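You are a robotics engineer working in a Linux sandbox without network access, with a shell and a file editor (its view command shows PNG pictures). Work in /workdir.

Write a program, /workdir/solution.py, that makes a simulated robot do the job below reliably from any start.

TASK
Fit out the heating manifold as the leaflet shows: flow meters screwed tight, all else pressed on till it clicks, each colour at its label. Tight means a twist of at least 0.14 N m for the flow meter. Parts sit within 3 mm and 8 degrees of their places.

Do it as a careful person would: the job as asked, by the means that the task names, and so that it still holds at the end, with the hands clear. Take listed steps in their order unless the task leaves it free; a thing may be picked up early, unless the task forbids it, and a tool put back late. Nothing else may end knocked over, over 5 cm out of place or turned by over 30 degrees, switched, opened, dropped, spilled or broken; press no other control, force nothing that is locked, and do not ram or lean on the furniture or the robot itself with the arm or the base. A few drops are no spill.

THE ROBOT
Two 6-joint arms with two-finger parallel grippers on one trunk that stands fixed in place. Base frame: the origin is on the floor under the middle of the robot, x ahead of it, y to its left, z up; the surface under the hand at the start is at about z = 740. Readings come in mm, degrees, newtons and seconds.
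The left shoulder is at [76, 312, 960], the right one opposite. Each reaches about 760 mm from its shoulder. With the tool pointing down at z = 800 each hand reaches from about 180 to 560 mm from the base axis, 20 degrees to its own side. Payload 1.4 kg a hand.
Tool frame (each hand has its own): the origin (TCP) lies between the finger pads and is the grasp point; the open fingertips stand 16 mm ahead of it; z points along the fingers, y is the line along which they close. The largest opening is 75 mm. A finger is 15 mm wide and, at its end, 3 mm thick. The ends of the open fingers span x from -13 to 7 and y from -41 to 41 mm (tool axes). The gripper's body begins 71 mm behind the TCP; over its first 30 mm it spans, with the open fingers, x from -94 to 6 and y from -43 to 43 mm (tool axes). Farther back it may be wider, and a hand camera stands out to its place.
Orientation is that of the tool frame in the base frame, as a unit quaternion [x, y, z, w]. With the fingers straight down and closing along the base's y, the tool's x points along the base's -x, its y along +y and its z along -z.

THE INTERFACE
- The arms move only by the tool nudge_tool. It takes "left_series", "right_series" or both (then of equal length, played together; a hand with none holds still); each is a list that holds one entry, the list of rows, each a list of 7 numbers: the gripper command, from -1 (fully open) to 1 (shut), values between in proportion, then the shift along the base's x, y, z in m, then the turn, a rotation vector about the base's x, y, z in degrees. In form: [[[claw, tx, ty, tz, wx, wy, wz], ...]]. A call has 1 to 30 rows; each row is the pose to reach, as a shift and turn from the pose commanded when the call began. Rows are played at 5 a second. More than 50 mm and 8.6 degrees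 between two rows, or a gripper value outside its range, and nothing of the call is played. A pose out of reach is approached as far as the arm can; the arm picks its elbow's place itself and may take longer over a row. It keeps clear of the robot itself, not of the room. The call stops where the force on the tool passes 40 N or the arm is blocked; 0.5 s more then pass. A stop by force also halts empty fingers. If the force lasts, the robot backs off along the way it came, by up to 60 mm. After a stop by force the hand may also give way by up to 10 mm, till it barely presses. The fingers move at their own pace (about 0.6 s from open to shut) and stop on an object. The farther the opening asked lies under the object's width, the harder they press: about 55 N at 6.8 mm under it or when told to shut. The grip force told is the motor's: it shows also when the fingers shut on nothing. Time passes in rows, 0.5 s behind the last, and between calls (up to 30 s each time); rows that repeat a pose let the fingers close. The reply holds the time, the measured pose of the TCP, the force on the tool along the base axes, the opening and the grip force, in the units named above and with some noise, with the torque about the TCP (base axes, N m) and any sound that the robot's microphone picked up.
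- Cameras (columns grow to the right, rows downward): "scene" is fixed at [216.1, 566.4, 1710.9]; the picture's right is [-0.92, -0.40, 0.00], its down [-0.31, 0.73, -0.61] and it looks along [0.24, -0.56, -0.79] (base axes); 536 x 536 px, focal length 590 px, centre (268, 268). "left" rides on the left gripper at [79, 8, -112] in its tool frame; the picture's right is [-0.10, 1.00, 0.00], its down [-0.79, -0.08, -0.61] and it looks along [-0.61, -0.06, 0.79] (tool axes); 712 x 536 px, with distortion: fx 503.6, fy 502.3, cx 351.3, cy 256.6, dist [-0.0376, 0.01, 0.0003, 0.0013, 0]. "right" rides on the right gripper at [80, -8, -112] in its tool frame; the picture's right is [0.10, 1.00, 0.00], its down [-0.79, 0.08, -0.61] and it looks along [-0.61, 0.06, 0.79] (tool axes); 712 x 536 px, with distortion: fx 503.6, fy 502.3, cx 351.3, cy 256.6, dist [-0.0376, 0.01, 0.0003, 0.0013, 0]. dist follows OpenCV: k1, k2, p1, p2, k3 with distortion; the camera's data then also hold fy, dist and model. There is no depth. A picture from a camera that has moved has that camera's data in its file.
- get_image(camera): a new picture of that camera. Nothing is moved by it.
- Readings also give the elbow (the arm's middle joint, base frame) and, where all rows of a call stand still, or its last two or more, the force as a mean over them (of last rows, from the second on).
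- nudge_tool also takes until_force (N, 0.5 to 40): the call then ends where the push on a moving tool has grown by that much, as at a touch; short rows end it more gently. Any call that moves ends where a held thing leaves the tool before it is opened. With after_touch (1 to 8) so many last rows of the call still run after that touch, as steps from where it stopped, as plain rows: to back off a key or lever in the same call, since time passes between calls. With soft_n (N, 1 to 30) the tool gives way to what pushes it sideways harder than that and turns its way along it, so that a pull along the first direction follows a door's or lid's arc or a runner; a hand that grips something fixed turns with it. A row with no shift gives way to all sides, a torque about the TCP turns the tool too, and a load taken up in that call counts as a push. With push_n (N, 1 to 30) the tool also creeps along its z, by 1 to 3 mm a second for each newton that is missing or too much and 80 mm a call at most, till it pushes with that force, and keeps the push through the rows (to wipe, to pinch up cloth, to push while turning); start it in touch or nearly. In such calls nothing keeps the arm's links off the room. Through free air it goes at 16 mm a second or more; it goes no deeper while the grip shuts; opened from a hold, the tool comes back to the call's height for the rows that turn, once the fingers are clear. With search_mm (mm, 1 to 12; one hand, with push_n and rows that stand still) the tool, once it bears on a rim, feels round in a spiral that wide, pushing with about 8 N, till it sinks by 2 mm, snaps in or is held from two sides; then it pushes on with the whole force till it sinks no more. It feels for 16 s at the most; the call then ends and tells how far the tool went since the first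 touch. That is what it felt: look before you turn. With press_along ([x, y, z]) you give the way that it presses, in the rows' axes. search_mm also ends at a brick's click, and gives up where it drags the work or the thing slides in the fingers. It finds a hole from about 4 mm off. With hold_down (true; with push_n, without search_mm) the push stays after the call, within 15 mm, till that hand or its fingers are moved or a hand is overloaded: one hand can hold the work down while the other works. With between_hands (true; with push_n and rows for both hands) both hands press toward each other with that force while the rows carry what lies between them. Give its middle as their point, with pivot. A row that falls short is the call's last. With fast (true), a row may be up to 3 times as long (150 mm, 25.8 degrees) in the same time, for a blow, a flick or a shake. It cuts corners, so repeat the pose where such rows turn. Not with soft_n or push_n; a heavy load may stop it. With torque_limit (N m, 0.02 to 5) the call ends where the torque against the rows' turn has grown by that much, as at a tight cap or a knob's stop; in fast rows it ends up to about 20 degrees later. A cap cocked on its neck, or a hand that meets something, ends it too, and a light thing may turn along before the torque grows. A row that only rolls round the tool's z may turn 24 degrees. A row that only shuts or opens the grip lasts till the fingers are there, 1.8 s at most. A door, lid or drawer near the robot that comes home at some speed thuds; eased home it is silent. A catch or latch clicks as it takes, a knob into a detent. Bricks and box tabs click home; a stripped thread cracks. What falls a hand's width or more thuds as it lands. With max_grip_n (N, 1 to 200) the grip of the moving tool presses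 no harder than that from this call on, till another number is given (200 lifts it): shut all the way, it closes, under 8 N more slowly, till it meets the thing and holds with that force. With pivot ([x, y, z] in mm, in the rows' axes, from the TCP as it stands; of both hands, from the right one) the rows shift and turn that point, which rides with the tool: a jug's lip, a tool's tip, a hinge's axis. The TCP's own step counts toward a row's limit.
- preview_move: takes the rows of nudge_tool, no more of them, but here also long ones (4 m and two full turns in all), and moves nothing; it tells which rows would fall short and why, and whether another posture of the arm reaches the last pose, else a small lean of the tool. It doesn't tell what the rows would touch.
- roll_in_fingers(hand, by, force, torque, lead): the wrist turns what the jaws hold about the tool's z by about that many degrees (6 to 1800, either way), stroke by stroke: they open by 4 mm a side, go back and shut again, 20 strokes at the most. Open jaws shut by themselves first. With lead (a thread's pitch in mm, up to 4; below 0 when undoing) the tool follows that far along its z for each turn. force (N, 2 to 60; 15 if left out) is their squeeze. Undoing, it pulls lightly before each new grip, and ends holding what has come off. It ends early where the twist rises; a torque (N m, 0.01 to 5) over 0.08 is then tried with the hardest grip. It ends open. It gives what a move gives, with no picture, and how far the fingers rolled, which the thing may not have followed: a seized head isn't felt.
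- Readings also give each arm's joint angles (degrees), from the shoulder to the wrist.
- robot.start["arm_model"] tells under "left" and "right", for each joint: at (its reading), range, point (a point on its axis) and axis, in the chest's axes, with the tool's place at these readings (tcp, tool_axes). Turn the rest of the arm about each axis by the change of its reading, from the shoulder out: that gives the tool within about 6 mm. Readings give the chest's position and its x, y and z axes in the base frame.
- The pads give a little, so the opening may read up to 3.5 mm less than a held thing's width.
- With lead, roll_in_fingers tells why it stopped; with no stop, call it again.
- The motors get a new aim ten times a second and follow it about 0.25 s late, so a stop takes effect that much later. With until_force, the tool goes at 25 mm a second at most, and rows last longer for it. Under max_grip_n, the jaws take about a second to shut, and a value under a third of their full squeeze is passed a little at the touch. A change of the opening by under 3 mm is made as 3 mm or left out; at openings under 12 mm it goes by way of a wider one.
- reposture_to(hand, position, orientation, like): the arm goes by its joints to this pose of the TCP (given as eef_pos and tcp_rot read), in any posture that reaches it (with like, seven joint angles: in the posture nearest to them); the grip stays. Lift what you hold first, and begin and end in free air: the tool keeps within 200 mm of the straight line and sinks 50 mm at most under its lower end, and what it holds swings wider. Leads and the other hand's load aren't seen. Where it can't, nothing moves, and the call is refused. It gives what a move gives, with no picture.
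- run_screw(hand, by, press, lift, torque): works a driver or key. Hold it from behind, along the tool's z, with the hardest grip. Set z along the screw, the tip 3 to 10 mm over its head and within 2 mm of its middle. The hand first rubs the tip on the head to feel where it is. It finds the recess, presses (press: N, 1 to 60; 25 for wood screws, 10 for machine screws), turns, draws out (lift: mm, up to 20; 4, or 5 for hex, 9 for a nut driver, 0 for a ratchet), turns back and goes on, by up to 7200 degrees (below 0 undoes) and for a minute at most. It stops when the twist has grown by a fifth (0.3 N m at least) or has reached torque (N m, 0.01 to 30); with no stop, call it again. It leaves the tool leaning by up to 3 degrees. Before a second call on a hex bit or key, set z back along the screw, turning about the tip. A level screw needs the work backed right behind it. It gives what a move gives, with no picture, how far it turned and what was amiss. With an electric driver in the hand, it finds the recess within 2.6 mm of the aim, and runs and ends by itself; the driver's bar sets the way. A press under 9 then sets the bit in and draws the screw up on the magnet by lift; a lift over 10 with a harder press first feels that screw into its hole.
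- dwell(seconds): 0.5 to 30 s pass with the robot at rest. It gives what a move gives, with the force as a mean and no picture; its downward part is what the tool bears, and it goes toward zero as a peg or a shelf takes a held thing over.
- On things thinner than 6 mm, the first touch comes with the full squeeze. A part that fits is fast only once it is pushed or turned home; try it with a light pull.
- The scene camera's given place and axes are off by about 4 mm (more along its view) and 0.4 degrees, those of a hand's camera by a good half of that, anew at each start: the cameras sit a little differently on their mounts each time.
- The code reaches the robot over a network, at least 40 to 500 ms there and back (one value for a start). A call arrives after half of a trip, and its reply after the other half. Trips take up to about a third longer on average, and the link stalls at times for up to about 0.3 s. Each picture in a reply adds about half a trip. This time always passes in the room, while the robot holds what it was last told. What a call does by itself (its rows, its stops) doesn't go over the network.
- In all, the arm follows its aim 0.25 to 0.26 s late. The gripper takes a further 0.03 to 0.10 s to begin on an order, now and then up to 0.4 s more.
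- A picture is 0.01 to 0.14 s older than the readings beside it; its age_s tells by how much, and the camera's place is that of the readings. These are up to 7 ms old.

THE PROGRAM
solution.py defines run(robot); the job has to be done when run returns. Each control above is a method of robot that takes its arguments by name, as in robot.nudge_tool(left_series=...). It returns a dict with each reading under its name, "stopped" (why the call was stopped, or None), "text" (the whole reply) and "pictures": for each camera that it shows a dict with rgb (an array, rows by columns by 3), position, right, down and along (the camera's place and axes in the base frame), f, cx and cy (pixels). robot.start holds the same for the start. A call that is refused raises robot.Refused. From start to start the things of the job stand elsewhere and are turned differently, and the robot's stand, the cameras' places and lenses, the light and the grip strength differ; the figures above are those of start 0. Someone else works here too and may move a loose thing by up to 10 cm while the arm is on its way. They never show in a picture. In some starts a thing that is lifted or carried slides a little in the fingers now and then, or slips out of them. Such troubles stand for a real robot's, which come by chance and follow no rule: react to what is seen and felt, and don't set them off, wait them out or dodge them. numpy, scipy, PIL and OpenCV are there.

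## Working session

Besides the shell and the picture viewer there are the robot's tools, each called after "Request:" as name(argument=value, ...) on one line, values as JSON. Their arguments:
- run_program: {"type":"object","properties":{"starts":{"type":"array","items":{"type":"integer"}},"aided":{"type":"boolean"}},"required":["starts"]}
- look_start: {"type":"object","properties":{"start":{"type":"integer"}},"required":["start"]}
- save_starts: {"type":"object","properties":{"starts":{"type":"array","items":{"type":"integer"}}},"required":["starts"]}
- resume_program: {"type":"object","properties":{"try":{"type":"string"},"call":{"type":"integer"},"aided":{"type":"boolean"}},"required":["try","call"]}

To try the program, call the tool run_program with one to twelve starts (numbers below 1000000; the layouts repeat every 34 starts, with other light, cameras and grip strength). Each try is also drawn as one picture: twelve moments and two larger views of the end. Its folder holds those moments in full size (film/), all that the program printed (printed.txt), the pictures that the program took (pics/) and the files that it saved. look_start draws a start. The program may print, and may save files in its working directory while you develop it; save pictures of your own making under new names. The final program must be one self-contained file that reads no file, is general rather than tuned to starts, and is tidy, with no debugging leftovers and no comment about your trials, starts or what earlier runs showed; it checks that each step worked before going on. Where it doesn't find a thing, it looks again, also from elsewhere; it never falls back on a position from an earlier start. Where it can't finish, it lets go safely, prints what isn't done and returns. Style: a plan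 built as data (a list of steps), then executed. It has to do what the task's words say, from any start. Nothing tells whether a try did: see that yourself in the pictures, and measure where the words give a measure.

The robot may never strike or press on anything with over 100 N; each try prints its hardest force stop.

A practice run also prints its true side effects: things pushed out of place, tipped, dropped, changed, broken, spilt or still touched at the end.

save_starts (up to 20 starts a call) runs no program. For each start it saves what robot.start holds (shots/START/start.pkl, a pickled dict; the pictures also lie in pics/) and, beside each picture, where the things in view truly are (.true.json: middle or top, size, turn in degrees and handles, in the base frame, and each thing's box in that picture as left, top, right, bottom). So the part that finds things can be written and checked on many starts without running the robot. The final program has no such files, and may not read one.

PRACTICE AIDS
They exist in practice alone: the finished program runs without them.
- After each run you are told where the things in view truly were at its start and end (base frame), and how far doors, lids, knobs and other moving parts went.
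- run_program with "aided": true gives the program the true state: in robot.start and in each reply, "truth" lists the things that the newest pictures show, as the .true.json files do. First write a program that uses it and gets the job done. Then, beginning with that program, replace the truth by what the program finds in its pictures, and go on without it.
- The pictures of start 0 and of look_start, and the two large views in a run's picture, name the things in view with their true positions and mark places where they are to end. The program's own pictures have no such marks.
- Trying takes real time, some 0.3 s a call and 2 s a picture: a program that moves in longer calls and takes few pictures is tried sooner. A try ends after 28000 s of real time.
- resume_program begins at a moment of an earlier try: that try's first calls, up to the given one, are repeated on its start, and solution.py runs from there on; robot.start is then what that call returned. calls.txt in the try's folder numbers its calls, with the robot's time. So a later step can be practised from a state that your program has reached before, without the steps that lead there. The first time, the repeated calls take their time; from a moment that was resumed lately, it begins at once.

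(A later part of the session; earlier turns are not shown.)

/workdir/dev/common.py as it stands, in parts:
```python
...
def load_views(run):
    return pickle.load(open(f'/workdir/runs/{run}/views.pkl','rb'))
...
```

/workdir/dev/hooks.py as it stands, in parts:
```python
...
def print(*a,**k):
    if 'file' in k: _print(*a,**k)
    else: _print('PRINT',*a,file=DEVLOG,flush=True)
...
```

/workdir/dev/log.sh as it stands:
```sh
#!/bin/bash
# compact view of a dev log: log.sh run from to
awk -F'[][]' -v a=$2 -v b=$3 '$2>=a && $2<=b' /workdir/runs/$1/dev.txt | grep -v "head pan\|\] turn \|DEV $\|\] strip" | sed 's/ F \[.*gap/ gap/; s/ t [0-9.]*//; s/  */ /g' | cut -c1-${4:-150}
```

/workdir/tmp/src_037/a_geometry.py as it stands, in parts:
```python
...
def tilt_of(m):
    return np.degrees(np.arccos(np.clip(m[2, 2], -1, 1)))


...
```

```bash
cd /workdir; cat src/f_scene.py src/d_things.py
```

```text
# --------------------------------------------------------------- the scene

def peaks(scores, places, least, apart, most):
    """The indices of the best places, no two of them close together."""
    found, scores = [], scores.copy()
    while len(found) < most and scores.max(initial=0) >= least:
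        found.append(scores.argmax())
        scores[np.linalg.norm(places - places[found[-1]], axis=1) < apart] = 0
    return found


def in_rack(where):
    return stands(where) and where[2, 3] > TABLE + 3.5


@dataclass(eq=False)
class Part:
    kind: Kind
    colour: str
    pose: np.ndarray
    state: str = "loose"    # then "held", "seated" and "fast"
    clearness: float = 0.0  # how good the sighting was that placed it
    turned: float = 0.0     # how far it has been screwed in

    def __str__(self):
        return f"{self.colour} {self.kind.name}".strip()

    @property
    def solids(self):
        return placed(self.kind.shape.solids, self.pose)

    @property
    def middle(self):
        return apply(self.pose, self.kind.height / 2 * UP)

    @property
    def tilt(self):
        """Which of its ways to rest it has."""
        return min((0, *self.kind.tilts), key=lambda tilt: abs(tilt - tilt_of(self.pose)))

    def gap(self, other):
        """The distance between two parts as seen from above."""
        return np.linalg.norm((self.middle - other.middle)[:2])


class Scene:
    """What is known of the manifold and of the parts."""

    KINDS = (METER, COLLAR, HEAD, GAUGE, HANDLE, VENT)
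    PLACES = grid(np.arange(-340, 340, 3.5), np.arange(-580, 600, 3.5), 0)

    def __init__(self):
        self.parts = []
        self.votes = [dict.fromkeys(ROOM_COLOURS, 0.0) for _ in CIRCUITS]
        self.rooms = None
        self.rack = np.zeros((0, FACES, 4))
        self.manifold = manifold_shape([ROOM_COLOURS] * len(CIRCUITS))

    def solids(self, *but):
        return np.vstack([self.manifold.solids] + [
            p.solids for p in self.parts if p not in but and p.state != "held"])

    def obstacles(self, *but):
        """The things, the rack, and the strip where the leaflet leans back."""
        beside = [p.pose[1, 3] for p in self.parts if p.pose[0, 3] + p.kind.radius > 180]
        ends = (max([-270] + [y + 55 for y in beside if y < 0]),
                min([350] + [y - 55 for y in beside if y > 150]))
        leaflet = solid([(x, y, z) for y in ends for x, z in (
            (195, TABLE), (345, TABLE + 260), (420, TABLE))])
        return np.vstack([self.solids(*but), self.rack, [leaflet]])

    def outline_rack(self):
        """Takes the rack to reach a little beyond the parts that stand in it."""
        holes = [p.pose[:2, 3] for p in self.parts if in_rack(p.pose)]
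        if holes:
            middle, size, yaw = cv2.minAreaRect(np.float32(holes))
            x, y = np.array(size) / 2 + 27
            self.rack = placed([block((-x, x), (-y, y), (TABLE, RACK_TOP - 3))],
                               upright((*middle, 0), yaw))

    def loose(self, kind, colour=""):
        return [p for p in self.parts
                if (p.kind, p.colour, p.state) == (kind, colour, "loose")]

    def find_manifold(self, view, doubt):
        """The manifold as the view shows it, or None."""
        lever = FLOW_TOP * UP - view.eye
        sway = doubt[:3] + np.radians(np.cross(doubt[3:].T, lever)).T
        reach = min(2.5 * np.linalg.norm(sway, 2), 140)
        guesses = [np.eye(4)]
        if reach > 14:
            span = np.arange(-reach, reach, 5)
            places = grid(span, span, (-20, 0, 20))
            for yaw in (-6, 0, 6):
                scores = view.colour_scores(self.manifold, spin(2, yaw), places)
                guesses += [upright(places[i], yaw) for i in
                            peaks(scores.sum(0), places, 1.5, 30, 3)]
        others = self.solids()[len(self.manifold.solids):]
        best, most = None, 0
        for guess in guesses:
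            fit = Fit(guess, 1.0)
            for sweep in (20, 13) if reach > 6 else (8,):
                if fit.support > 0.3:
                    fit = view.fit(self.manifold, fit.pose, 1.5 * doubt, others,
                                   sweep, view.eye)
            worth = fit.support**4 * fit.count
            if fit.support > 0.5 and fit.count > 30 and worth > most and (
                    reach <= 14 or self.labels_agree(view, fit, others)):
                best, most = fit, worth
        return best

    def labels_agree(self, view, fit, others):
        """Whether the labels in view rule out that the fit is a circuit off."""
        shown = view.shown_colours(self.manifold, fit.pose, others)
        labels = {index: share for index, (share, name) in shown.items()
                  if name != "brass"}
        telling = [i for i in labels if len(self.manifold.marks[i][0]) == 1]
        return (fit.support > 0.6 and len(labels) > 1 and len(telling) > 0
                and min(labels.values()) > 0.35)

    def read_labels(self, view, where):
        """Counts the room labels' colours; settles them once all are clear."""
        for votes, corners in zip(self.votes, ROOM_LABELS):
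            spots = apply(where, label_spots(corners))
            spots = spots[view.sees(spots, placed(self.solids(), where))]
            if len(spots) > 6 and unit(view.eye - spots[0])[0] < -0.3:
                for name in votes:
                    votes[name] += view.share([name], spots)
        table = np.array([list(votes.values()) for votes in self.votes])
        rows, columns = linear_sum_assignment(-table)
        if np.sort(table[rows, columns])[1] > 0.5:
            self.rooms = [ROOM_COLOURS[c] for c in columns]
            self.manifold = manifold_shape([(name,) for name in self.rooms])

    @staticmethod
    def best_fit(view, kind, guess, others):
        """Fits the kind's outline near the guess.  The part may be turned, the other
        way up, or propped on something, if that suits the picture clearly better."""
        def attempt(where, propped=False):
            turns = 0, 12 * propped, 10 * (lies(where) or kind is HANDLE)
            free = freedom((4, 4, 6 if propped else 1.5), turns, spin(2, heading(where)))
            return view.fit(kind.shape, where, free, others, 10, apply(where, middle))

        middle = kind.height / 2 * UP
        fit = attempt(guess)
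        rivals = [attempt(fit.pose, True)] if lies(guess) and fit.support > 0.3 else []
        if kind in (COLLAR, HANDLE) and fit.support > 0.3:
            rivals.append(attempt(fit.pose @ pose(2 * middle, spin(1, 180))))
        return max([fit, *rivals], key=lambda f: f.support + 0.04 * ((f is fit) + stands(f.pose)))

    def examine(self, view, kind, guess, others, known=False):
        """The part of that kind near the guess, if the view shows one.
        Of a known part only one colour has to show, and less clearly.  Three
        colours that show in the right places make up for a faint outline."""
        level = RACK_TOP if in_rack(guess) else TABLE
        others = np.vstack([others, [[(0, 0, 1, 0.5 - level)] * FACES]])
        fit = self.best_fit(view, kind, guess, others)
        shown = view.shown_colours(kind.shape, fit.pose, others)
        whole = (view.trace(kind.shape, fit.pose)[0][:, 2] >= level - 0.5).sum()
        shares = [shown[i][0] for i in shown if i]
        showing, support, count = (0.6, 0.85, 0.4) if known else (1, 1, 0.55)
        if len(shares) > 1 and min(shares) > 0.8:
            support = 0.8
        marked = len(shown) >= len(kind.shape.marks) and min(shares, default=1) >= 0.5
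        main = min(shown, default=0) if known and not kind.colours else 0
        if (main not in shown or shown[main][0] < showing * kind.showing or not (known or marked)
                or fit.support < support * kind.support or fit.count < count * whole):
            return None
        where = self.read_dial(view, fit.pose) if kind is GAUGE and stands(guess) else fit.pose
        far = np.linalg.norm(where[:3, 3] - view.eye)
        return Part(kind, shown[0][1] if kind.colours else "", where,
                    clearness=fit.support * fit.count / whole * 300 / far)

    def recognise(self, view, part):
        """A known part as the view shows it, or None.  One that has dropped
        onto the rack may stand beside its hole, not in it."""
        for high in sorted({0, part.kind.spigot * in_rack(part.pose)}):
            seen = self.examine(view, part.kind, raised(part.pose, high), self.solids(part), True)
            if seen and seen.colour == part.colour:
                return seen
        return None

    @staticmethod
    def read_dial(view, where):
        """A thermometer's pose, turned so that its scale reads from the -x side."""
        def brightness(angles, radii):
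            spots = [spin(2, a) @ (r, 0, 25) for a in angles for r in radii]
            return view.sample(view.tones[2], view.project(apply(where, spots))).mean()

        def contrast(turn):
            ticks, needle = turn + np.linspace(-120, 120, 9), np.array([turn + 60])
            return (brightness(ticks + 15, (14, 15)) - brightness(ticks, (14, 15))
                    + brightness(needle + (-25, 25), (6, 8, 10)) - brightness(needle, (6, 8, 10)))

        return where @ upright((0, 0, 0), max(range(0, 360, 2), key=contrast))

    def candidates(self, view, kind, tilt, places, others):
        """The poses, resting on the places, at which the kind's colours show best."""
        rest = kind.resting(tilt)
        names, points = (kind.shape.flanks if tilt else kind.shape.marks)[0]
        patch = np.vstack([ring(share * kind.radius, apply(rest, points[0, 2] * UP)[2], 7)
                           for share in (0.4, 0.9)])
        places = places[view.share(names, places[:, None] + patch) > 0.1]
        if not len(places):
            return []
        yaws = range(0, 360, 15) if lies(rest) else range(0, 180, 12) if kind is HANDLE else [0]
        rests = [upright((0, 0, 0), yaw) @ rest for yaw in yaws]
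        scores = np.hstack([view.colour_scores(kind.shape, m[:3, :3], places + m[:3, 3])
                            for m in rests])
        scores[0] += max(0.5 - kind.showing, 0)
        scores = scores.min(0) if tilt == 0 else np.minimum(
            scores[0], np.sort(scores, 0)[-2:].mean(0)) + 0.1 * scores.mean(0)
        ends = np.vstack([np.c_[places + m[:3, 3], places + apply(m, kind.height * UP)]
                          for m in rests])
        likely = scores > 0.55
        scores[likely] *= view.sees(ends[likely, 3:], others)
        best = (peaks(scores, ends, 0.7, 9, 150) if lies(rest) else
                peaks(scores, ends[:, :3], 0.55, 0.8 * kind.radius, 14))
        return [shifted(rests[i // len(places)], places[i % len(places)]) for i in best]

    @staticmethod
    def footings(kind, places, fallen):
        """The tilts that parts of the kind are sought with, each with its places.
        Fallen ones are not sought amid the manifold, where no hand fits, or on the leaflet."""
        x, y, _ = places.T
        left = y > RACK_SIDE
        table, rack = places + TABLE * UP, places + RACK_TOP * UP
        racked = left[:, None] & (kind.spigot > 0)
        footings = [(0, np.where(racked, rack - kind.spigot * UP, table))]
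        if fallen:
            bare = ~((x > -68) & (y > -120) & (y < 165) | (x > 170) & (y > -270) & (y < 350))
            footings += [(tilt, level) for tilt in kind.tilts
                         for level in (table[bare], rack[bare & left])]
            footings += [(tilt, table[bare & left]) for tilt in kind.props]
        return footings

    def sightings(self, view, sought):
        """The parts that the view shows standing on the table or in the rack,
        and the fallen ones of the kind that is sought, which may lie behind those."""
        def cover(kind, guess):
            part = Part(kind, "", guess)
            return self.solids(*[p for p in loose if stands(guess) or p.tilt or p.gap(part) < 24])

        loose = [p for p in self.parts if p.state == "loose"]
        others = self.solids(*loose)
        near = self.PLACES + (TABLE + 25) * UP
        near = self.PLACES[(np.linalg.norm(near - view.eye, axis=1) < 560)
                           & view.frames(near)]
        found = [self.examine(view, kind, guess, cover(kind, guess)) for kind in self.KINDS
                 for tilt, places in self.footings(kind, near, kind is sought) if len(places)
                 for guess in self.candidates(view, kind, tilt, places, others)]
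        kept = []
        for part in sorted(filter(None, found), key=lambda p: -p.clearness):
            if all(part.gap(other) > 24 for other in kept):
                kept.append(part)
        return kept

    def take_stock(self, view, sought):
        """Brings the list of loose parts up to date with the view."""
        unseen = [p for p in self.parts if p.state == "loose"]
        for new in self.sightings(view, sought):
            near = [p for p in self.parts if p.state == "loose" and p.gap(new) < 24]
            same = [p for p in near if str(p) == str(new)]
            if same and (new.clearness > 0.8 * same[0].clearness
                         or same[0].gap(new) > 6 and same[0].tilt == new.tilt):
                same[0].pose, same[0].clearness = new.pose, new.clearness
            elif all(p.clearness < new.clearness for p in near) and not same:
                self.parts = [p for p in self.parts if p not in near] + [new]
            unseen = [p for p in unseen if p not in same]
        gone = [p for p in unseen if self.is_gone(view, p)]
        self.parts = [p for p in self.parts if p not in gone]

    def fitted_state(self, view, manifold, part):
        """Whether a fitted part is "fast", only "seated" or "gone", if the view tells."""
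        kind, home = part.kind, manifold @ part.pose
        fit = view.fit(kind.shape, home, freedom((0.5, 0.5, 3), (4, 4, 5 * (kind is HANDLE))),
                       placed(self.solids(part), manifold), 13)
        if fit.count < 0.6 * len(view.trace(kind.shape, fit.pose)[0]):
            return None
        if fit.support < 0.85 * kind.support:
            return "gone" if fit.support < 0.5 * kind.support else None
        off = step_between(home, fit.pose)
        return "fast" if off[2] < 1.8 and np.linalg.norm(off[3:5]) < 3.8 else "seated"

    def is_gone(self, view, part):
        """Whether the part's place is in plain view, and its colour is not."""
        names, (points,) = part.kind.shape.spots(
            part.pose[:3, :3], part.pose[None, :3, 3], view.eye)[0]
        return (view.sees(points, self.solids(part)).all()
                and view.share([part.colour] if part.colour else names, points) < 0.25)


# ------------------------------------------------------------ the gripper

# a finger's sections: z in the tool frame, x from, x to, thickness
FINGER = [(17, -5, 6.5, 2.5), (0, -20, 7, 6.5), (-20, -39, 7, 14),
          (-40, -62, 7, 26), (-50, -88, 7, 31), (-64, -88, 7, 31)]
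WIDEST = 75.0


def finger_solids(gap):
    return np.array([
        solid([(x, side * (gap / 2 + y), z) for z, x0, x1, thick in pair
               for x in (x0, x1) for y in (0, thick)])
        for side in (1, -1) for pair in zip(FINGER, FINGER[1:])])


@lru_cache
def hand_cloud(side, gap):
    """Points on the fingers, the gripper's body, the wrist and the camera."""
    sections = np.array(FINGER[::-1], float)
    points = []
    for z in np.r_[17:-42:-4.5, -50, -64]:
        x0, x1, thick = (np.interp(z, sections[:, 0], sections[:, i])
                         for i in (1, 2, 3))
        points += [(x, way * (gap / 2 + y), z) for way in (1, -1)
                   for x in np.linspace(x0, x1, 3 + int((x1 - x0) / 9))
                   for y in (0, thick)]
    body = grid(np.linspace(-94, 6, 8), np.linspace(-43, 43, 9), (-71, -92))
    wrist = np.vstack([ring(32, z, 12) for z in range(-105, -210, -25)] + [
        ring(radius, z, 20)[5:16] for radius in (64, 96) for z in (-137, -190)])
    mount = np.array([87.5, 9 if side == "left" else -9, -123])
    camera = mount + grid(*[(-13, 0, 13)] * 3) @ spin(1, 38)
    stalk = line((-10, 0, -119), mount + 4 * UP, 10)[:, :3]
    return np.vstack([points, body, wrist + (-44, 0, 0), camera, stalk])


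# ------------------------------------------------------------ the manifold

# The world's origin lies under the manifold, midway between its four circuits.
FLOW_X, RETURN_X = -50.0, 50.0
FLOW_TOP, RETURN_TOP = 815.5, 851.0         # the rims of the sockets
CIRCUITS = (82.5, 27.5, -27.5, -82.5)
STEM_Y, GAUGE_Y, VENT_Y = 202.5, 142.5, -137.5
BARS = {"red": (FLOW_X, FLOW_TOP), "blue": (RETURN_X, RETURN_TOP)}
ROOM_COLOURS = ("green", "yellow", "purple", "orange")


def label_corners(x, top, y, width, height):
    return np.array([(x - 18.6, y + a * width / 2, top - 31 + b * height / 2)
                     for a, b in ((1, 1), (-1, 1), (-1, -1), (1, -1))])


def label_spots(corners):
    """Points on a label, clear of its lettering."""
    middle = corners.mean(0)
    return middle + 0.8 * (loop(corners, 9)[:, :3] - middle)


ROOM_LABELS = [label_corners(RETURN_X, RETURN_TOP, y, 44.2, 22.2)
               for y in CIRCUITS]


def manifold_shape(rooms):
    """rooms holds the colours that each circuit's label may have."""
    edges = [loop(corners, 4) for corners in ROOM_LABELS]
    marks = list(zip(rooms, map(label_spots, ROOM_LABELS)))
    solids = []
    for colour, (x, top) in BARS.items():
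        corners = label_corners(x, top, GAUGE_Y, 46.2, 16.4)
        edges.append(loop(corners, 4))
        marks.append(((colour,), label_spots(corners)))
        marks.append((("brass",), line((x, -150, top - 13), (x, 160, top - 13), 25)[:, :3]))
        sockets = [(GAUGE_Y, 10, 5.6), (VENT_Y, 13, 8.8)]
        sockets += [(y, 13.3, 9.4) if x == FLOW_X else (y, 14.5, 0) for y in CIRCUITS]
        for y, outer, inner in sockets:
            rim = top if inner else top - 1.5
            edges += [circle(r, rim, x, y, 4) for r in (outer, inner) if r]
            solids.append(placed(frustum(outer, top - 14, outer, rim - 0.3), pose((x, y, 0))))
        edges.append(circle(10.5, top - 10.5, x, STEM_Y, 4))
        solids += [
            block((x - 18, x + 18), (-172, 175), (top - 49, top - 14)),
            block((x - 15, x + 15), (175, 250), (top - 47, top - 15)),
            block((x - 3, x + 3), (STEM_Y - 5, STEM_Y + 5), (top - 15, top + 1.5))]
    return Shape(np.vstack(edges), [], np.array(solids), marks, piece=(100, 55, 1000))


# --------------------------------------------------------------- the parts

RACK_TOP = TABLE + 18.5
RACK_SIDE = 230.0           # the rack is looked for beyond this y


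@dataclass(frozen=True)
class Grip:
    """Where the pads take a part."""
    width: float
    height: float           # of the pads' grasp point over the part's foot
    pad: float              # that point's z in the tool frame
    lowest: float           # the fingertips stay this high over the foot
    turns: tuple = ()       # the tool's yaws on the part, where not any will do
    worth: float = 0.0      # below 0 for a grip that is second best
    skews: tuple = ()       # from how far off such a yaw the pads turn it straight
    force: float = 200.0    # the most that they may squeeze
    dip: float = 0.0        # how much lower they feel for the table before they shut


@dataclass(eq=False)
class Kind:
    """One kind of part.  Its frame has the origin at its foot and z up."""
    name: str
    shape: Shape
    grips: tuple
    radius: float
    height: float
    support: float          # the least support that a true sighting has
    rim: float              # how high over its seat it can first catch
    bite: float             # how high over its seat it rests once it is in
    sink: float = 1.0       # how far it has to get past its rim to count as in
    spigot: float = 0.0     # how much of it is sunk when it stands in the rack
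    showing: float = 0.5    # how much of its first mark has to show
    colours: tuple = ()     # what it comes in, as shown by its first mark
    symmetry: float = 0.0   # the least turn that looks alike; 0 if it is round
    tilts: tuple = ()       # how it can come to lie when it falls
    props: tuple = ()       # how it can come to lean on the rack's edge
    spares: tuple = ()      # further grips, for righting it

    @cached_property
    def cloud(self):
        return self.shape.outline(np.array([0, 1e4, 0]))[::4, :3]

    def resting(self, tilt):
        """Its pose when it rests on a plane with its middle over the origin."""
        axes = spin(1, tilt)
        lowest = (self.shape.outline(np.array([0, 1e4, 0]))[:, :3] @ axes[2]).min()
        return pose((-axes[0, 2] * self.height / 2, 0, -lowest * (tilt > 0)), axes)


def turned_shape(cones, circles, marks, flanks):
    return Shape(np.vstack([circle(*c) for c in circles]), cones,
                 np.array([frustum(*c) for c in cones]), marks, flanks)


def handle_shape():
    hub = [(-7.32, -9.25), (7.32, -9.25), (7.32, 9.25), (-7.32, 9.25)]
    wing = [(9.25, 2.2), (27.3, 6.15), (27.3, 21.3), (20.1, 23.2), (9.25, 16.4)]
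    faces = [[(x, y, z) for x, y in hub] for z in (0, 17.3)]
    edges = [loop(face) for face in faces] + [line(a, b) for a, b in zip(*faces)]
    solids = [solid(faces[0] + faces[1])]
    for side in (1, -1):
        faces = [[(x, side * y, z) for y, z in wing] for x in (-2.92, 2.92)]
        edges += [line(a, b) for face in faces for a, b in zip(face, face[1:])]
        edges += [line(faces[0][n], faces[1][n]) for n in (1, 2, 3)]
        solids.append(solid(faces[0] + faces[1]))
    spots = np.r_[grid((-5, 5), (-7, 7), (2, 15)), grid(0, (-25, -17, 17, 25), (9, 18))]
    marks = [(tuple(BARS), spots)]
    return Shape(np.vstack(edges), [], np.array(solids), marks, marks)


SPIGOT_MARK = (("brass",), arcs((5.2, 3), (5.2, 7)))
METER = Kind(
    "flow meter",
    turned_shape(
        [(7.05, 0, 7.05, 11.5), (12.77, 11.5, 12.77, 27.3), (7.95, 27.3, 7.95, 58.3)],
        [(7.05, 0), (12.67, 11.7), (7.95, 27.5)],
        [(("black",), arcs((11.5, 16), (11.5, 23), (10.5, 27))),
         (("pink",), ring(3, 52, 6))],
        [(("black",), arcs((11, 16), (11, 23))), SPIGOT_MARK,
         (("metal", "pink"), arcs((6, 38), (6, 50)))]),
    (Grip(25, 21, 9, 15),), 12.7, 60, 0.42, rim=11, bite=5, sink=2.3, spigot=11.5,
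    tilts=(99,), props=(132,), spares=(Grip(15.8, 40, 12, 30, worth=-2, force=30),))
COLLAR = Kind(
    "lock collar",
    turned_shape(
        [(17, 0.3, 17, 21.2)], [(14, 0.3), (17, 0.3), (17, 21.2), (8.5, 21.2)],
        [(("red",), np.r_[ring(13.5, 21, 10), arcs((15.5, 5))])],
        [(("red",), arcs((15.5, 4), (15.5, 17)))]),
    (Grip(33, 13, 8, 3), Grip(33, 17, 12, 3, worth=-4)), 17, 21, 0.55, rim=33, bite=2, sink=4,
    tilts=(90, 180), spares=(Grip(33, 6, 12, 0, worth=-2),))
HEAD = Kind(
    "valve head",
    turned_shape(
        [(19.1, 0, 19.1, 13), (20.9, 15.3, 20.9, 47.6), (20.9, 47.6, 17.9, 51.7)],
        [(15, 0), (19.1, 0), (20.9, 15.3), (20.9, 19.4), (20.9, 25.3), (17.9, 51.7), (8, 51.7)],
        [(ROOM_COLOURS, arcs((19.5, 33), (19.5, 42), (13, 52))),
         (("white",), ring(4, 52, 6))],
        [(ROOM_COLOURS, arcs((19.5, 30), (19.5, 43))), (("metal",), arcs((18, 4), (18, 10))),
         (("metal",), arcs((20.5, 22.3)))]),
    (Grip(41.5, 38, 5, 20), Grip(41.5, 42, 9, 20)), 21, 52, 0.4, rim=13, bite=6,
    colours=ROOM_COLOURS, tilts=(90, 180), spares=(Grip(41.5, 26, 10, 10, worth=-2),))
GAUGE = Kind(
    "thermometer",
    turned_shape(
        [(4.5, 0, 4.5, 11.8), (20, 11.8, 20, 23.8)],
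        [(4.5, 0), (20, 11.8), (20, 23.8), (17.1, 25)],
        [(tuple(BARS), np.r_[arcs((19.5, 19)), ring(18.6, 23.8, 10)]),
         (("white",), ring(10, 25, 10))],
        [(tuple(BARS), arcs((19.5, 15), (19.5, 20))), (("white",), ring(10, 25, 10)),
         (tuple(BARS), ring(15, 11.8, 10))]),
    (Grip(39.5, 20, 10, 13),), 20, 25, 0.55, rim=11.5, bite=6, spigot=11.8,
    showing=0.3, colours=tuple(BARS), symmetry=360, tilts=(37, 90, 180),
    spares=(Grip(39.5, 15, 13, 0, worth=-2),))
HANDLE = Kind(
    "wing handle", handle_shape(),
    (Grip(14.5, 11, 10, 2.5, (90, -90), skews=(-22, -11, 11, 22)),
     Grip(55, 17, 9, 4, (0, 180), worth=-8)),
    28, 24, 0.45, rim=12.3, bite=3, sink=3.3, showing=0.8, colours=tuple(BARS), symmetry=180,
    tilts=(90, 180), spares=(Grip(55, 19, 15, 4, (0, 180), worth=-2, dip=6),
                             Grip(55, 9, 15, 0, (0, 180), worth=-2, dip=6)))
VENT = Kind(
    "air vent",
    turned_shape(
        [(7, 0, 7, 11.7), (15.9, 11.7, 15.9, 45.2), (15.9, 45.2, 12.9, 49.2),
         (4.8, 49.2, 4.8, 56.4)],
        [(7, 0), (15.9, 11.7), (12.9, 49.2), (4.8, 49.2), (4.8, 56.4)],
        [(("grey",), np.r_[ring(10.5, 49, 10), arcs((14.5, 38))]),
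         (("black",), ring(2, 54, 5))],
        [(("metal", "tan"), arcs((14, 19), (14, 29), (14, 39))), SPIGOT_MARK,
         (("black",), arcs((3, 54)))]),
    (Grip(31.5, 33, 4, 14), Grip(31.5, 39, 9, 14)), 16, 57, 0.42, rim=11.5, bite=6,
    spigot=11.7, tilts=(90,))
# Any part, however it lies, as the wide open fingers can pinch it.
LUMP = Kind("lump", turned_shape([(30, 0, 30, 40)], [(30, 0)], [], []),
            (Grip(61, 10, 10, 2.5, force=25),), 30, 40, 1, rim=0, bite=0)
```

```bash
cd /workdir/dev; cat show.py; python show.py 037_start270:63,037_start270:64,037_start270:65,037_start270:66,037_start270:67,037_start270:68 -s 0.75 2>&1 | tail -3
```

```text
# python dev/show.py run:idx,idx ... [-s scale] [-n]
from common import *
ims=[];scale=.6;plain='-n' in sys.argv
if '-s' in sys.argv: scale=float(sys.argv[sys.argv.index('-s')+1])
for a in sys.argv[1:]:
    if ':' not in a: continue
    run,idx=a.split(':');V=load_views(run)
    for i in map(int,idx.split(',')):
        r=V[i];v=view_of(r);items=[(KINDS[k].shape,p) for k,c,p,s in r['parts'] if s!='held']
        if r['held']: items.append((KINDS[r['held'][0]].shape,r['tool']@r['held'][1],(255,255,0)))
        items+=[(KINDS[k].shape,p,(255,0,255)) for k,p in r['fits']]
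        ims.append(label(draw(v,[] if plain else items,scale),f'{run[-7:]} {i}'))
sheet(ims,max(1,int(1500/712/scale)))
    run,idx=a.split(':');V=load_views(run)
    ^^^^^^^
ValueError: too many values to unpack (expected 2)
```

View /workdir/runs/037_start270/film.png

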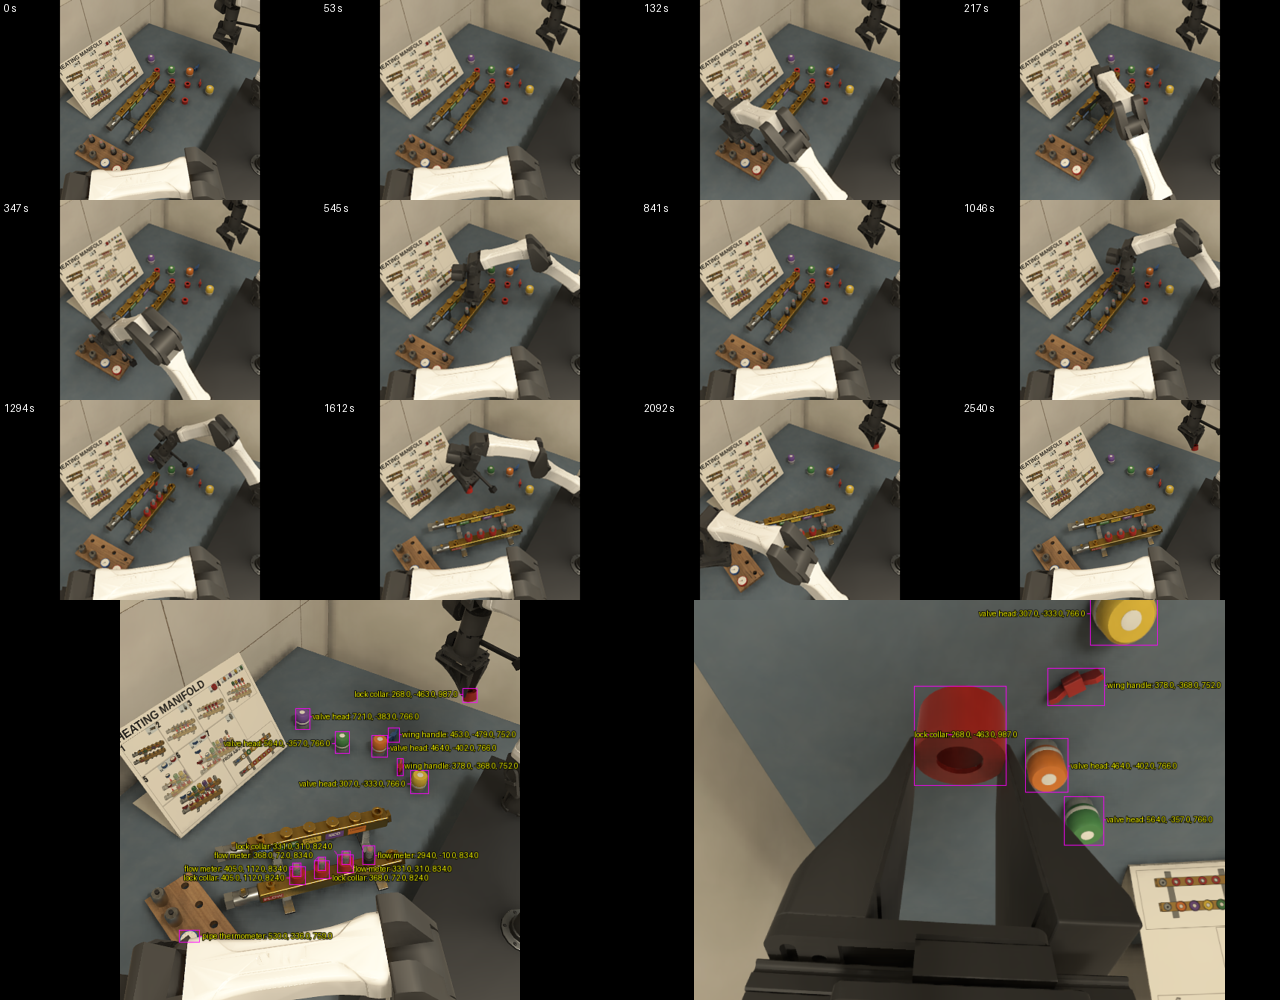

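```bash
cd /workdir/dev; python show.py 037_start270:63,64,65,68,70,71 -s 0.7 2>&1 | tail -3; python - <<'E'
from common import *
V=load_views('037_start270')
for i in range(60,76):
    r=V[i];print(i,r['call'],r['side'],[(k[:6],c,p[:3,3].round(),round(tilt_of(p))) for k,c,p,s in r['parts'] if k=='lock collar' and s!='fast'])
E
```

```text
60 553 right [('lock c', '', array([ -14.00, -222.00,  740.00]), 0), ('lock c', '', array([ 108.00, -252.00,  739.00]), 0)]
61 556 right [('lock c', '', array([ -14.00, -222.00,  740.00]), 0), ('lock c', '', array([ 108.00, -252.00,  739.00]), 0)]
62 558 right [('lock c', '', array([ -14.00, -222.00,  740.00]), 0), ('lock c', '', array([ 108.00, -252.00,  739.00]), 0)]
63 573 right [('lock c', '', array([ 108.00, -252.00,  739.00]), 0)]
64 576 right [('lock c', '', array([  84.00, -201.00,  739.00]), 0)]
65 579 right []
66 582 right [('lock c', '', array([  66.00, -161.00,  739.00]), 0)]
67 585 right [('lock c', '', array([  66.00, -161.00,  739.00]), 0)]
68 588 right [('lock c', '', array([  66.00, -161.00,  740.00]), 0)]
69 591 right [('lock c', '', array([  66.00, -161.00,  740.00]), 0)]
70 608 right []
71 611 right [('lock c', '', array([  42.00, -153.00,  739.00]), 0)]
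72 614 right [('lock c', '', array([  42.00, -152.00,  739.00]), 0)]
73 628 right []
74 631 right []
75 634 right []
```

View /workdir/tmp/a.png

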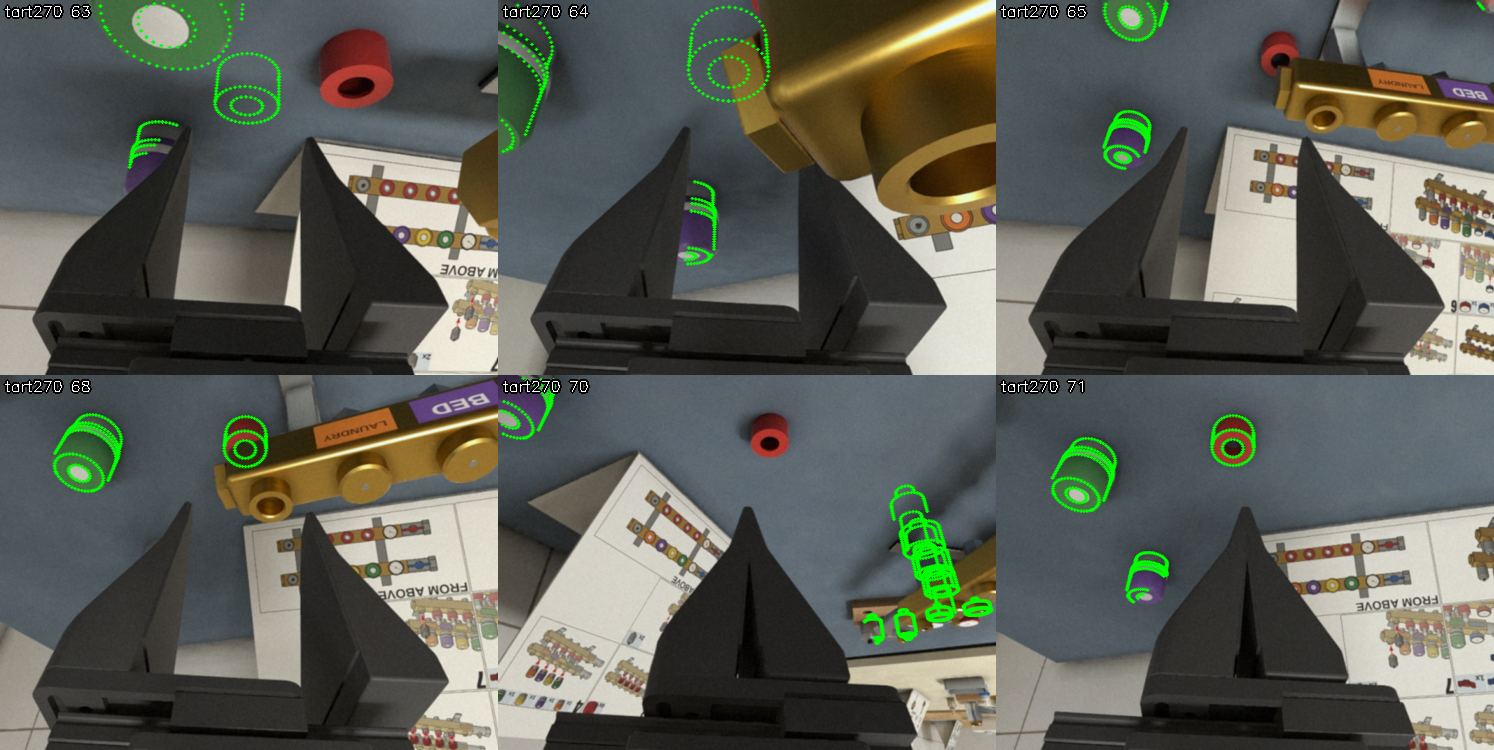

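```bash
cd /workdir/dev; ./log.sh 037_start277 712 745 220; python - <<'E'
from common import *
V=load_views('037_start278')
for i in range(len(V)-28,len(V)-20):
    r=V[i];print(i,r['call'],r['side'])
r=V[-24]
for k,c,p,s in r['parts']: print(k,c,p[:3,3].round(),round(tilt_of(p)),s)
E
./log.sh 037_start278 150 188 200 | tail -30
```

```text
[712] >> heard: snap
[712] pushed 25 [-0.1 -1.0 0.8 0.1 -0.0 0.2] gap 40.8 grip 58.8 None
[715] DONE press on the yellow valve head at circuit 2
[715] CARRY press on the purple valve head at circuit 3 purple valve head [-182.0 74.0 740.0] t0 r g42/42 lean 34 45>45 w -9.8 to [ 50.0 -27.5] t0
[718] pick 87 purple valve head [-0.1 -0.8 2.4 0.0 0.0 0.0] 0.93 
[720] pick 88 purple valve head [ 0.1 -0.5 -0.4 0.0 0.0 0.0] 1.03 
[725] at [-0.8 -1.1 -0.9 0.5 -0.0 0.1] gap 56.0 grip 0.1
[726] shut [-0.8 -1.0 -0.8 0.5 -0.0 0.1] gap 40.0 grip 58.8
[728] held 89 [-0.1 -0.1 -0.1 0.5 0.1 0.0] 0.64 198 tilt 1.13 
[730] >> heard: thud / stopped in row 9 (right hand): the held thing left the tool; the commanded pose is now the measured one
[731] TROUBLE press on the purple valve head at circuit 3 the right arm was stopped: stopped in row 9 (right hand): the held thing left the tool; the commanded pose is now the measured one
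[732] >> heard: thud
39 308 left
40 311 left
41 313 left
42 327 right
43 405 left
44 407 left
45 414 left
46 418 left
flow meter  [-50.00  82.00 804.00] 0 fast
flow meter  [-50.00  28.00 804.00] 0 fast
thermometer blue [-15.00 422.00 747.00] 0 loose
air vent  [ 45.00 407.00 747.00] 0 loose
flow meter  [-50.00 -28.00 804.00] 0 fast
thermometer red [-76.00 436.00 748.00] 0 loose
flow meter  [ 91.00 335.00 746.00] 0 loose
air vent  [105.00 393.00 746.00] 0 loose
valve head yellow [-232.00 -181.00  743.00] 0 loose
lock collar  [-137.00 -136.00  740.00] 0 loose
valve head orange [-113.00 -309.00  742.00] 0 loose
wing handle red [-176.00 -403.00  740.00] 0 loose
valve head green [  27.00 -320.00  741.00] 0 loose
wing handle blue [ -62.00 -418.00  739.00] 0 loose
lock collar  [  10.00 -229.00  739.00] 0 loose
lock collar  [-110.00 -243.00  740.00] 0 loose
valve head purple [ 135.00 -329.00  744.00] 0 loose
lock collar  [ 110.00 -225.00  740.00] 0 loose
[174] TROUBLE screw in the flow meter at circuit 1 the meter does not get tight
[174] TURN right 22 27 [np.float64(115.11240233758038)]
[177] view 30 right manifold [-3.4 -1.5 -3.9 -0.4 0.1 0.1]
[188] DONE screw in the flow meter at circuit 1
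[188] CARRY screw in the flow meter at circuit 2 flow meter [-29.0 363.0 747.0] t0 l g25/21 lean 26 -0>-45 w -11.2 to [-50.0 27.5] t0
```

```bash
cd /workdir; cat src/g_arm.py; cat dev/common.py
```

```text
# ------------------------------------------------------------------ an arm

class Arm:
    """Drives one soft arm by its true joint angles, the "links"."""

    # The aim has to lead each joint by this many degrees to make it move,
    # and by more for each N m of weight that the joint bears.
    FRICTION = np.array([0.27, 0.35, 0.4, 0.65, 0.58, 0.52])
    LOAD_FRICTION = np.array([0, 0.1, 0.1, 0.3, 0.1, 0])
    SAG = np.array([0, 0, -0.25, 0, 0, 0])     # what is left to make up for at rest
    TRIMMERS = [1, 3, 4]    # the shoulder and two of the wrist do the fine work
    PARKED = np.array([-36.0, 5, 94, 78, 90, -20])

    def __init__(self, robot, side):
        self.robot, self.side = robot, side
        self.chain = Chain(side)
        self.calibration = Calibration(self.chain)
        self.friction, self.sag = np.ones(6), self.SAG
        self.opening = WIDEST
        self.held = self.in_hand = None     # a part, and its pose in the tool
        self.grip = None
        self.sounds = ""
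        self.read(robot.start)
        self.aim = self.q

    def read(self, reply):
        """Takes over a reply's readings; the TCP's sharpens the joints'."""
        q = np.delete(np.array(reply[f"{self.side}_joint angles"], float), 2)
        slopes = self.chain.jacobian(q)[:3]
        miss = reply[f"{self.side}_eef_pos"] - self.chain.tool(q)[:3, 3]
        self.q = q + slopes.T @ np.linalg.solve(slopes @ slopes.T + 8 * np.eye(3), miss)
        self.gap = float(reply[f"{self.side}_finger_gap"])
        self.reply = reply

    @property
    def links(self):
        return self.q + self.calibration.errors(self.q, self.q - self.aim)

    @property
    def tool(self):
        return self.tool_at(self.links)

    def tool_at(self, links):
        return self.calibration.base @ self.chain.tool(links)

    def links_for(self, tool):
        return self.chain.joints(inverse(self.calibration.base) @ tool)

    def reach(self, tool):
        """The links for a pose that the arm has to get to."""
        links = self.links_for(tool)
        if links is None:
            raise Trouble(f"the {self.side} arm cannot reach that far")
        return links

    def reaches(self, tool):
        links = self.links_for(tool)
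        return links is not None and self.chain.body_room(links) > 0

    def swung(self, tool, by):
        """The pose that the shoulder alone lifts the tool to, that much higher."""
        links = self.links_for(tool)
        if links is None:
            return raised(tool, by)
        links[1] += by / self.slopes(links)[2, 1]
        return self.tool_at(links)

    def ray(self, point):
        """The line from the shoulder to a point, as seen from above."""
        return (point - apply(self.calibration.base, self.chain.root))[:2]

    def bearing(self, point):
        x, y = self.ray(point)
        return np.degrees(np.arctan2(y, x))

    def slopes(self, links, point=(0, 0, 0)):
        turn = np.kron(np.eye(2), self.calibration.base[:3, :3])
        return turn @ self.chain.jacobian(links, point)

    def lag_under(self, links, load, point):
        """How far the joints yield to a force and a torque on the tool."""
        load = np.r_[load, np.zeros(6 - len(load))]
        torques = self.slopes(links, point).T @ (load * np.repeat([0.18 / np.pi, 1], 3))
        return torques / Chain.STIFFNESS

    def aim_for(self, links, way=0, load=(), point=(0, 0, 0)):
        """The aim that brings the joints there, as they move that way and
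        the point of the tool bears that load."""
        lag = self.lag_under(links, load, point) if len(load) else np.zeros(6)
        q = links - self.calibration.values[:6]
        q = links - self.calibration.errors(q, lag)
        return q - lag + self.sag + self.drag(q) * way

    def drag(self, q):
        bearing = self.LOAD_FRICTION * abs(self.chain.weight_torques(q))
        return self.friction * (self.FRICTION + bearing)

    def learn_sag(self, more):
        self.sag = np.clip(self.sag + more, self.SAG - 0.7, self.SAG + 0.7)

    def play(self, aims, **options):
        """Plays joint aims as rows; tells why the robot stopped, if it did."""
        rows, last = [], self.aim
        for aim in np.clip(aims, Chain.LOW + 1, Chain.HIGH - 1):
            step = step_between(self.chain.tool(last), self.chain.tool(aim))
            count = int(max(np.linalg.norm(step[:3]) / 36, np.linalg.norm(step[3:]) / 7,
                            abs(aim - last).max() / 7)) + 1
            rows += list(np.linspace(last, aim, count + 1)[1:])
            last = aim
        self.sounds = ""
        claw = 1 - 2 * self.opening / WIDEST
        for first in range(0, len(rows), 30):
            start, batch = self.chain.tool(self.aim), rows[first:first + 30]
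            steps = [step_between(start, self.chain.tool(aim)) for aim in batch]
            series = [[[claw, *(s[:3] / 1000), *s[3:]] for s in steps]]
            self.read(self.robot.nudge_tool(**{f"{self.side}_series": series}, **options))
            self.sounds += self.reply["text"].lower()
            self.aim, stopped = batch[-1], self.reply["stopped"]
            if stopped or "out of reach" in self.sounds:
                self.anchor()
                return stopped or "out of reach"
        return None

    def anchor(self):
        """Makes the pose that the arm has the commanded one, which the rows count
        from.  A stop or the edge of the arm's reach shifts that pose unseen."""
        self.aim, tool = self.q, self.chain.tool(self.q)
        with suppress(self.robot.Refused):
            self.read(self.robot.reposture_to(
                hand=self.side, position=tool[:3, 3].tolist(),
                orientation=Rotation.from_matrix(tool[:3, :3]).as_quat().tolist(),
                like=list(self.reply[f"{self.side}_joint angles"])))

    def aims_along(self, path, loads=None, point=(0, 0, 0)):
        ways = np.clip(np.diff([self.links, *path], axis=0) / 0.08, -1, 1)
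        loads = [()] * len(path) if loads is None else loads
        return [self.aim_for(*row, point) for row in zip(path, ways, loads)]

    def follow(self, path, rest=2):
        """Moves through free air, and learns the joints' friction from it."""
        trail = np.array([self.links, *path])
        aims = self.aims_along(path)
        stopped = self.play(aims + aims[-1:] * rest)
        if stopped:
            raise Trouble(f"the {self.side} arm was stopped: {stopped}")
        way = np.sign(trail[-1] - trail[-2])
        sliding = (abs(trail[-1] - trail[-2]) > 0.1) & (way * (trail[-1] - trail[-4:][0]) > 0.8)
        miss = np.clip(trail[-1] - self.links, -1, 1) * sliding
        self.learn_sag(0.2 * miss)
        self.friction = np.clip(self.friction + 0.15 * miss * way, 0.7, 1.3)

    def slide(self, tool, pitch=12.0):
        """Moves along a straight line, as far as the arm reaches."""
        start = self.tool
        step = step_between(start, tool)
        count = int(max(np.linalg.norm(step[:3]), 3 * np.linalg.norm(step[3:])) / pitch) + 1
        path = (self.links_for(moved(start, step * (n + 1) / count)) for n in range(count))
        path = list(itertools.takewhile(lambda links: links is not None, path))
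        if path:
            self.follow(path)

    def trim(self, point, target):
        """The move of the trimming joints that brings the tool's point to the
        target, and how far each of them carries it."""
        slopes = self.slopes(self.links, point)[:3]
        move = np.zeros(6)
        move[self.TRIMMERS] = np.linalg.solve(slopes[:, self.TRIMMERS],
                                              target - apply(self.tool, point))
        return move, abs(move) * np.linalg.norm(slopes, axis=0)

    def settle(self, point, target, within):
        """Trims the wrist till the shoulder alone would bring the point to the
        target.  A wobble that dies away frees the joints of their friction."""
        for _ in range(5):
            move, far = self.trim(point, target)
            off = far > (0, np.inf, 0, within, within, 0)
            if not off.any():
                return
            goal, drag = self.links + move * off, self.drag(self.q)
            aim = np.where(off, self.aim_for(goal), self.aim)
            swings = np.linspace(drag + 1.2, 0.4 * drag, 16) * off
            if self.play([aim + (-1)**n * swing for n, swing in enumerate(swings)] + [aim]):
                raise Trouble(f"the {self.side} arm was stopped")
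            self.learn_sag(0.5 * (goal - self.links) * off)

    def lower(self, point, target):
        """Lowers the point towards the target by the shoulder alone."""
        shoulder = np.arange(6) == 1
        move = self.trim(point, target)[0] * shoulder
        path = self.links + move * np.array([0, 0.2, 0.4, 0.6, 0.8, 1, 1])[:, None]
        self.play([np.where(shoulder, self.aim_for(links, np.sign(move)), self.aim)
                   for links in path])

    def close_in(self, point, target, within):
        """Brings the point to a target that lies just under it."""
        self.settle(point, target, within)
        for _ in range(2):
            if abs(apply(self.tool, point)[2] - target[2]) > within:
                self.lower(point, target)

    def push(self, tool, point, force):
        """Presses the point down with that force, and eases off again."""
        links = self.reach(tool)
        shares = (0.25, 0.4, 0.55, 0.7, 0.85, 1, 1, 1, 0.7, 0.4, 0.1, 0)
        return self.play([self.aim_for(links, 0, share * force * UP, point)
                          for share in shares])

    def twist(self, path, point):
        """Turns along the path, bearing down a little; tells the twist felt."""
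        aims = self.aims_along(path, [2 * UP] * len(path), point)
        if self.play(aims + aims[-1:]):
            raise Trouble(f"the {self.side} arm was stopped")
        return self.reply[f"{self.side}_ft_torque"][2]

    def relax(self):
        self.play([self.aim_for(self.links)] * 2)

    def set_fingers(self, opening, **options):
        self.opening = min(opening, WIDEST)
        self.play([self.aim] * 2, **options)

    def grips(self, width):
        return -4.5 < self.gap - width < 2.5

    @property
    def part_pose(self):
        return self.tool @ self.in_hand

    def tool_for(self, where):
        """The tool's pose that has the held part there."""
        return where @ inverse(self.in_hand)

    def cloud(self):
        points = hand_cloud(self.side, round(max(self.opening, self.gap)))
        if self.held:
            points = np.vstack([points, apply(self.in_hand, self.held.kind.cloud)])
        return points

    def look(self):
        picture = self.robot.get_image(camera=self.side)["pictures"][self.side]
        told = pose(picture["position"],
                    np.c_[picture["right"], picture["down"], picture["along"]])
        self.sight = (self.q, self.calibration.terms(self.q, self.q - self.aim),
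                      inverse(self.chain.tool(self.q)) @ told)
        return View(picture, self.calibration.camera(*self.sight)[0],
                    placed(finger_solids(self.gap), self.tool))
import sys,os,json,glob,pickle
sys.path.insert(0,'/workdir')
for f in sorted(glob.glob('/workdir/src/*.py')): exec(compile(open(f).read(),f,'exec'))
np.set_printoptions(precision=2,suppress=True,linewidth=190,floatmode='fixed')
def things(s):
    T={}
    for f in glob.glob(f'/workdir/shots/{s}/pics/*.true.json'):
        for t in json.load(open(f))['things']: T[(t['name'],*t['centre'])]=t
    T=list(T.values())
    M=sorted([t for t in T if t['name']=='flow meter'],key=lambda t:t['centre'][0])
    if len(M)==4:
        T=[t for t in T if t['name']!='air vent']
        for m in M[2:]: T.append(dict(name='air vent',centre=list(np.array(m['centre'])+spin(2,m['yaw'])@[-61,0,-2]),yaw=m['yaw'],foot_top_z=[747,804]))
    return T
def draw(view,items,scale=1,others=None):
    im=np.clip(view.rgb,0,255).astype(np.uint8)[...,::-1].copy()
    if scale!=1: im=cv2.resize(im,None,fx=scale,fy=scale,interpolation=cv2.INTER_CUBIC)
    for shape,where,*col in items:
        for u in view.trace(shape,where,np.zeros((0,FACES,4)) if others is None else others)[1]: cv2.circle(im,tuple((((u+.5)*scale-.5)*16).astype(int)),10 if scale==1 else 18,col[0] if col else (0,255,0),-1,cv2.LINE_AA,4)
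    return im
def crop(view,items,centre,half=42,size=300,others=None):
    u=view.project(np.array([centre],float))[0];h=half*503/np.linalg.norm(centre-view.eye);s=size/2/h
    A=np.array([[-s,0,size/2+s*u[0]],[0,-s,size/2+s*u[1]]])
    im=cv2.warpAffine(np.clip(view.rgb,0,255).astype(np.uint8)[...,::-1].copy(),A,(size,size),flags=cv2.INTER_CUBIC)
    for shape,where,*col in items:
        for p in view.trace(shape,where,np.zeros((0,FACES,4)) if others is None else others)[1]: cv2.circle(im,tuple(((A[:,:2]@p+A[:,2])*16).astype(int)),14,col[0] if col else (0,255,0),-1,cv2.LINE_AA,4)
    return im
def sheet(ims,cols,path='/workdir/tmp/a.png'):
    ims=list(ims);ims+=[np.zeros_like(ims[0])]*(-len(ims)%cols)
    cv2.imwrite(path,np.vstack([np.hstack(ims[i:i+cols]) for i in range(0,len(ims),cols)]))
def true_views(s):
    L=pickle.load(open(f'/workdir/runs/005_start{s}/log.pkl','rb'));B=pickle.load(open(f'/workdir/tmp/true_005_start{s}.pkl','rb'))
    for i,l in enumerate(L):
        if B['good'][i]<90: continue
        side=l['side'];p=l['pic'];C=pose(B['C'][i],B['R'][i]);mount=inverse(Chain(side).tool(np.delete(l['r'][side+'_joint angles'],2)))@pose(p['position'],np.c_[p['right'],p['down'],p['along']])
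        yield i,l,C,placed(finger_solids(75),C@inverse(mount))
NOTHING=np.zeros((0,FACES,4))
KIND={'flow meter':METER,'lock collar':COLLAR,'valve head':HEAD,'pipe thermometer':GAUGE,'wing handle':HANDLE,'air vent':VENT}
M0S={0:pose((534.6,-77.3,0)),1:pose((533.8,-79,0)),3:pose((535,-77,0))}
def calibrated_views(s):
    """views of dataset s in the world of my own calibration; also the world->base transform guess"""
    f=f'/workdir/tmp/calviews{s}.pkl';D=list(true_views(s))
    if not os.path.exists(f):
        sc=Scene();out={}
        for side,order in(('left',[28,26,25,18,10,30,24,35,4,23,16]),('right',[56,57,55,64,67,80,81,53,79,58,62])):
            cal=Calibration(Chain(side));c=cal.chain;R={}
            for i,l,C,F in D:
                if l['side']!=side: continue
                p=l['pic'];q=np.delete(l['r'][side+'_joint angles'],2);R[i]=(q,cal.terms(q,q-l['cmd']),inverse(c.tool(q))@pose(p['position'],np.c_[p['right'],p['down'],p['along']])),p
            for i in order:
                if i not in R: continue
                rd,p=R[i];cam=cal.camera(*rd)[0];v=View(p,cam,placed(finger_solids(75),cam@inverse(rd[2])));fit=sc.find_manifold(v,cal.doubt(*rd))
                if fit is None: print('lost',s,i);continue
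                cal.learn(*rd,inverse(fit.pose)@cam,fit.information);sc.read_labels(v,fit.pose)
            for i,(rd,p) in R.items(): out[i]=(cal.camera(*rd)[0],rd[2])
        print(sc.rooms,[{k:round(float(x),1) for k,x in v.items()} for v in sc.votes]);pickle.dump(out,open(f,'wb'))
    out=pickle.load(open(f,'rb'))
    for i,l,C,F in D: yield i,View(l['pic'],out[i][0],placed(finger_solids(75),out[i][0]@inverse(out[i][1])))
KINDS={k.name:k for k in Scene.KINDS}
def load_views(run):
    return pickle.load(open(f'/workdir/runs/{run}/views.pkl','rb'))
def view_of(r):
    p=dict(r['pic']);p['rgb']=cv2.imdecode(p['rgb'],1)
    return View(p,r['pose'],placed(finger_solids(r['gap']),r['tool']))
def label(im,t):
    cv2.putText(im,str(t),(4,16),0,.5,(0,0,0),3);cv2.putText(im,str(t),(4,16),0,.5,(255,255,255),1);return im
```

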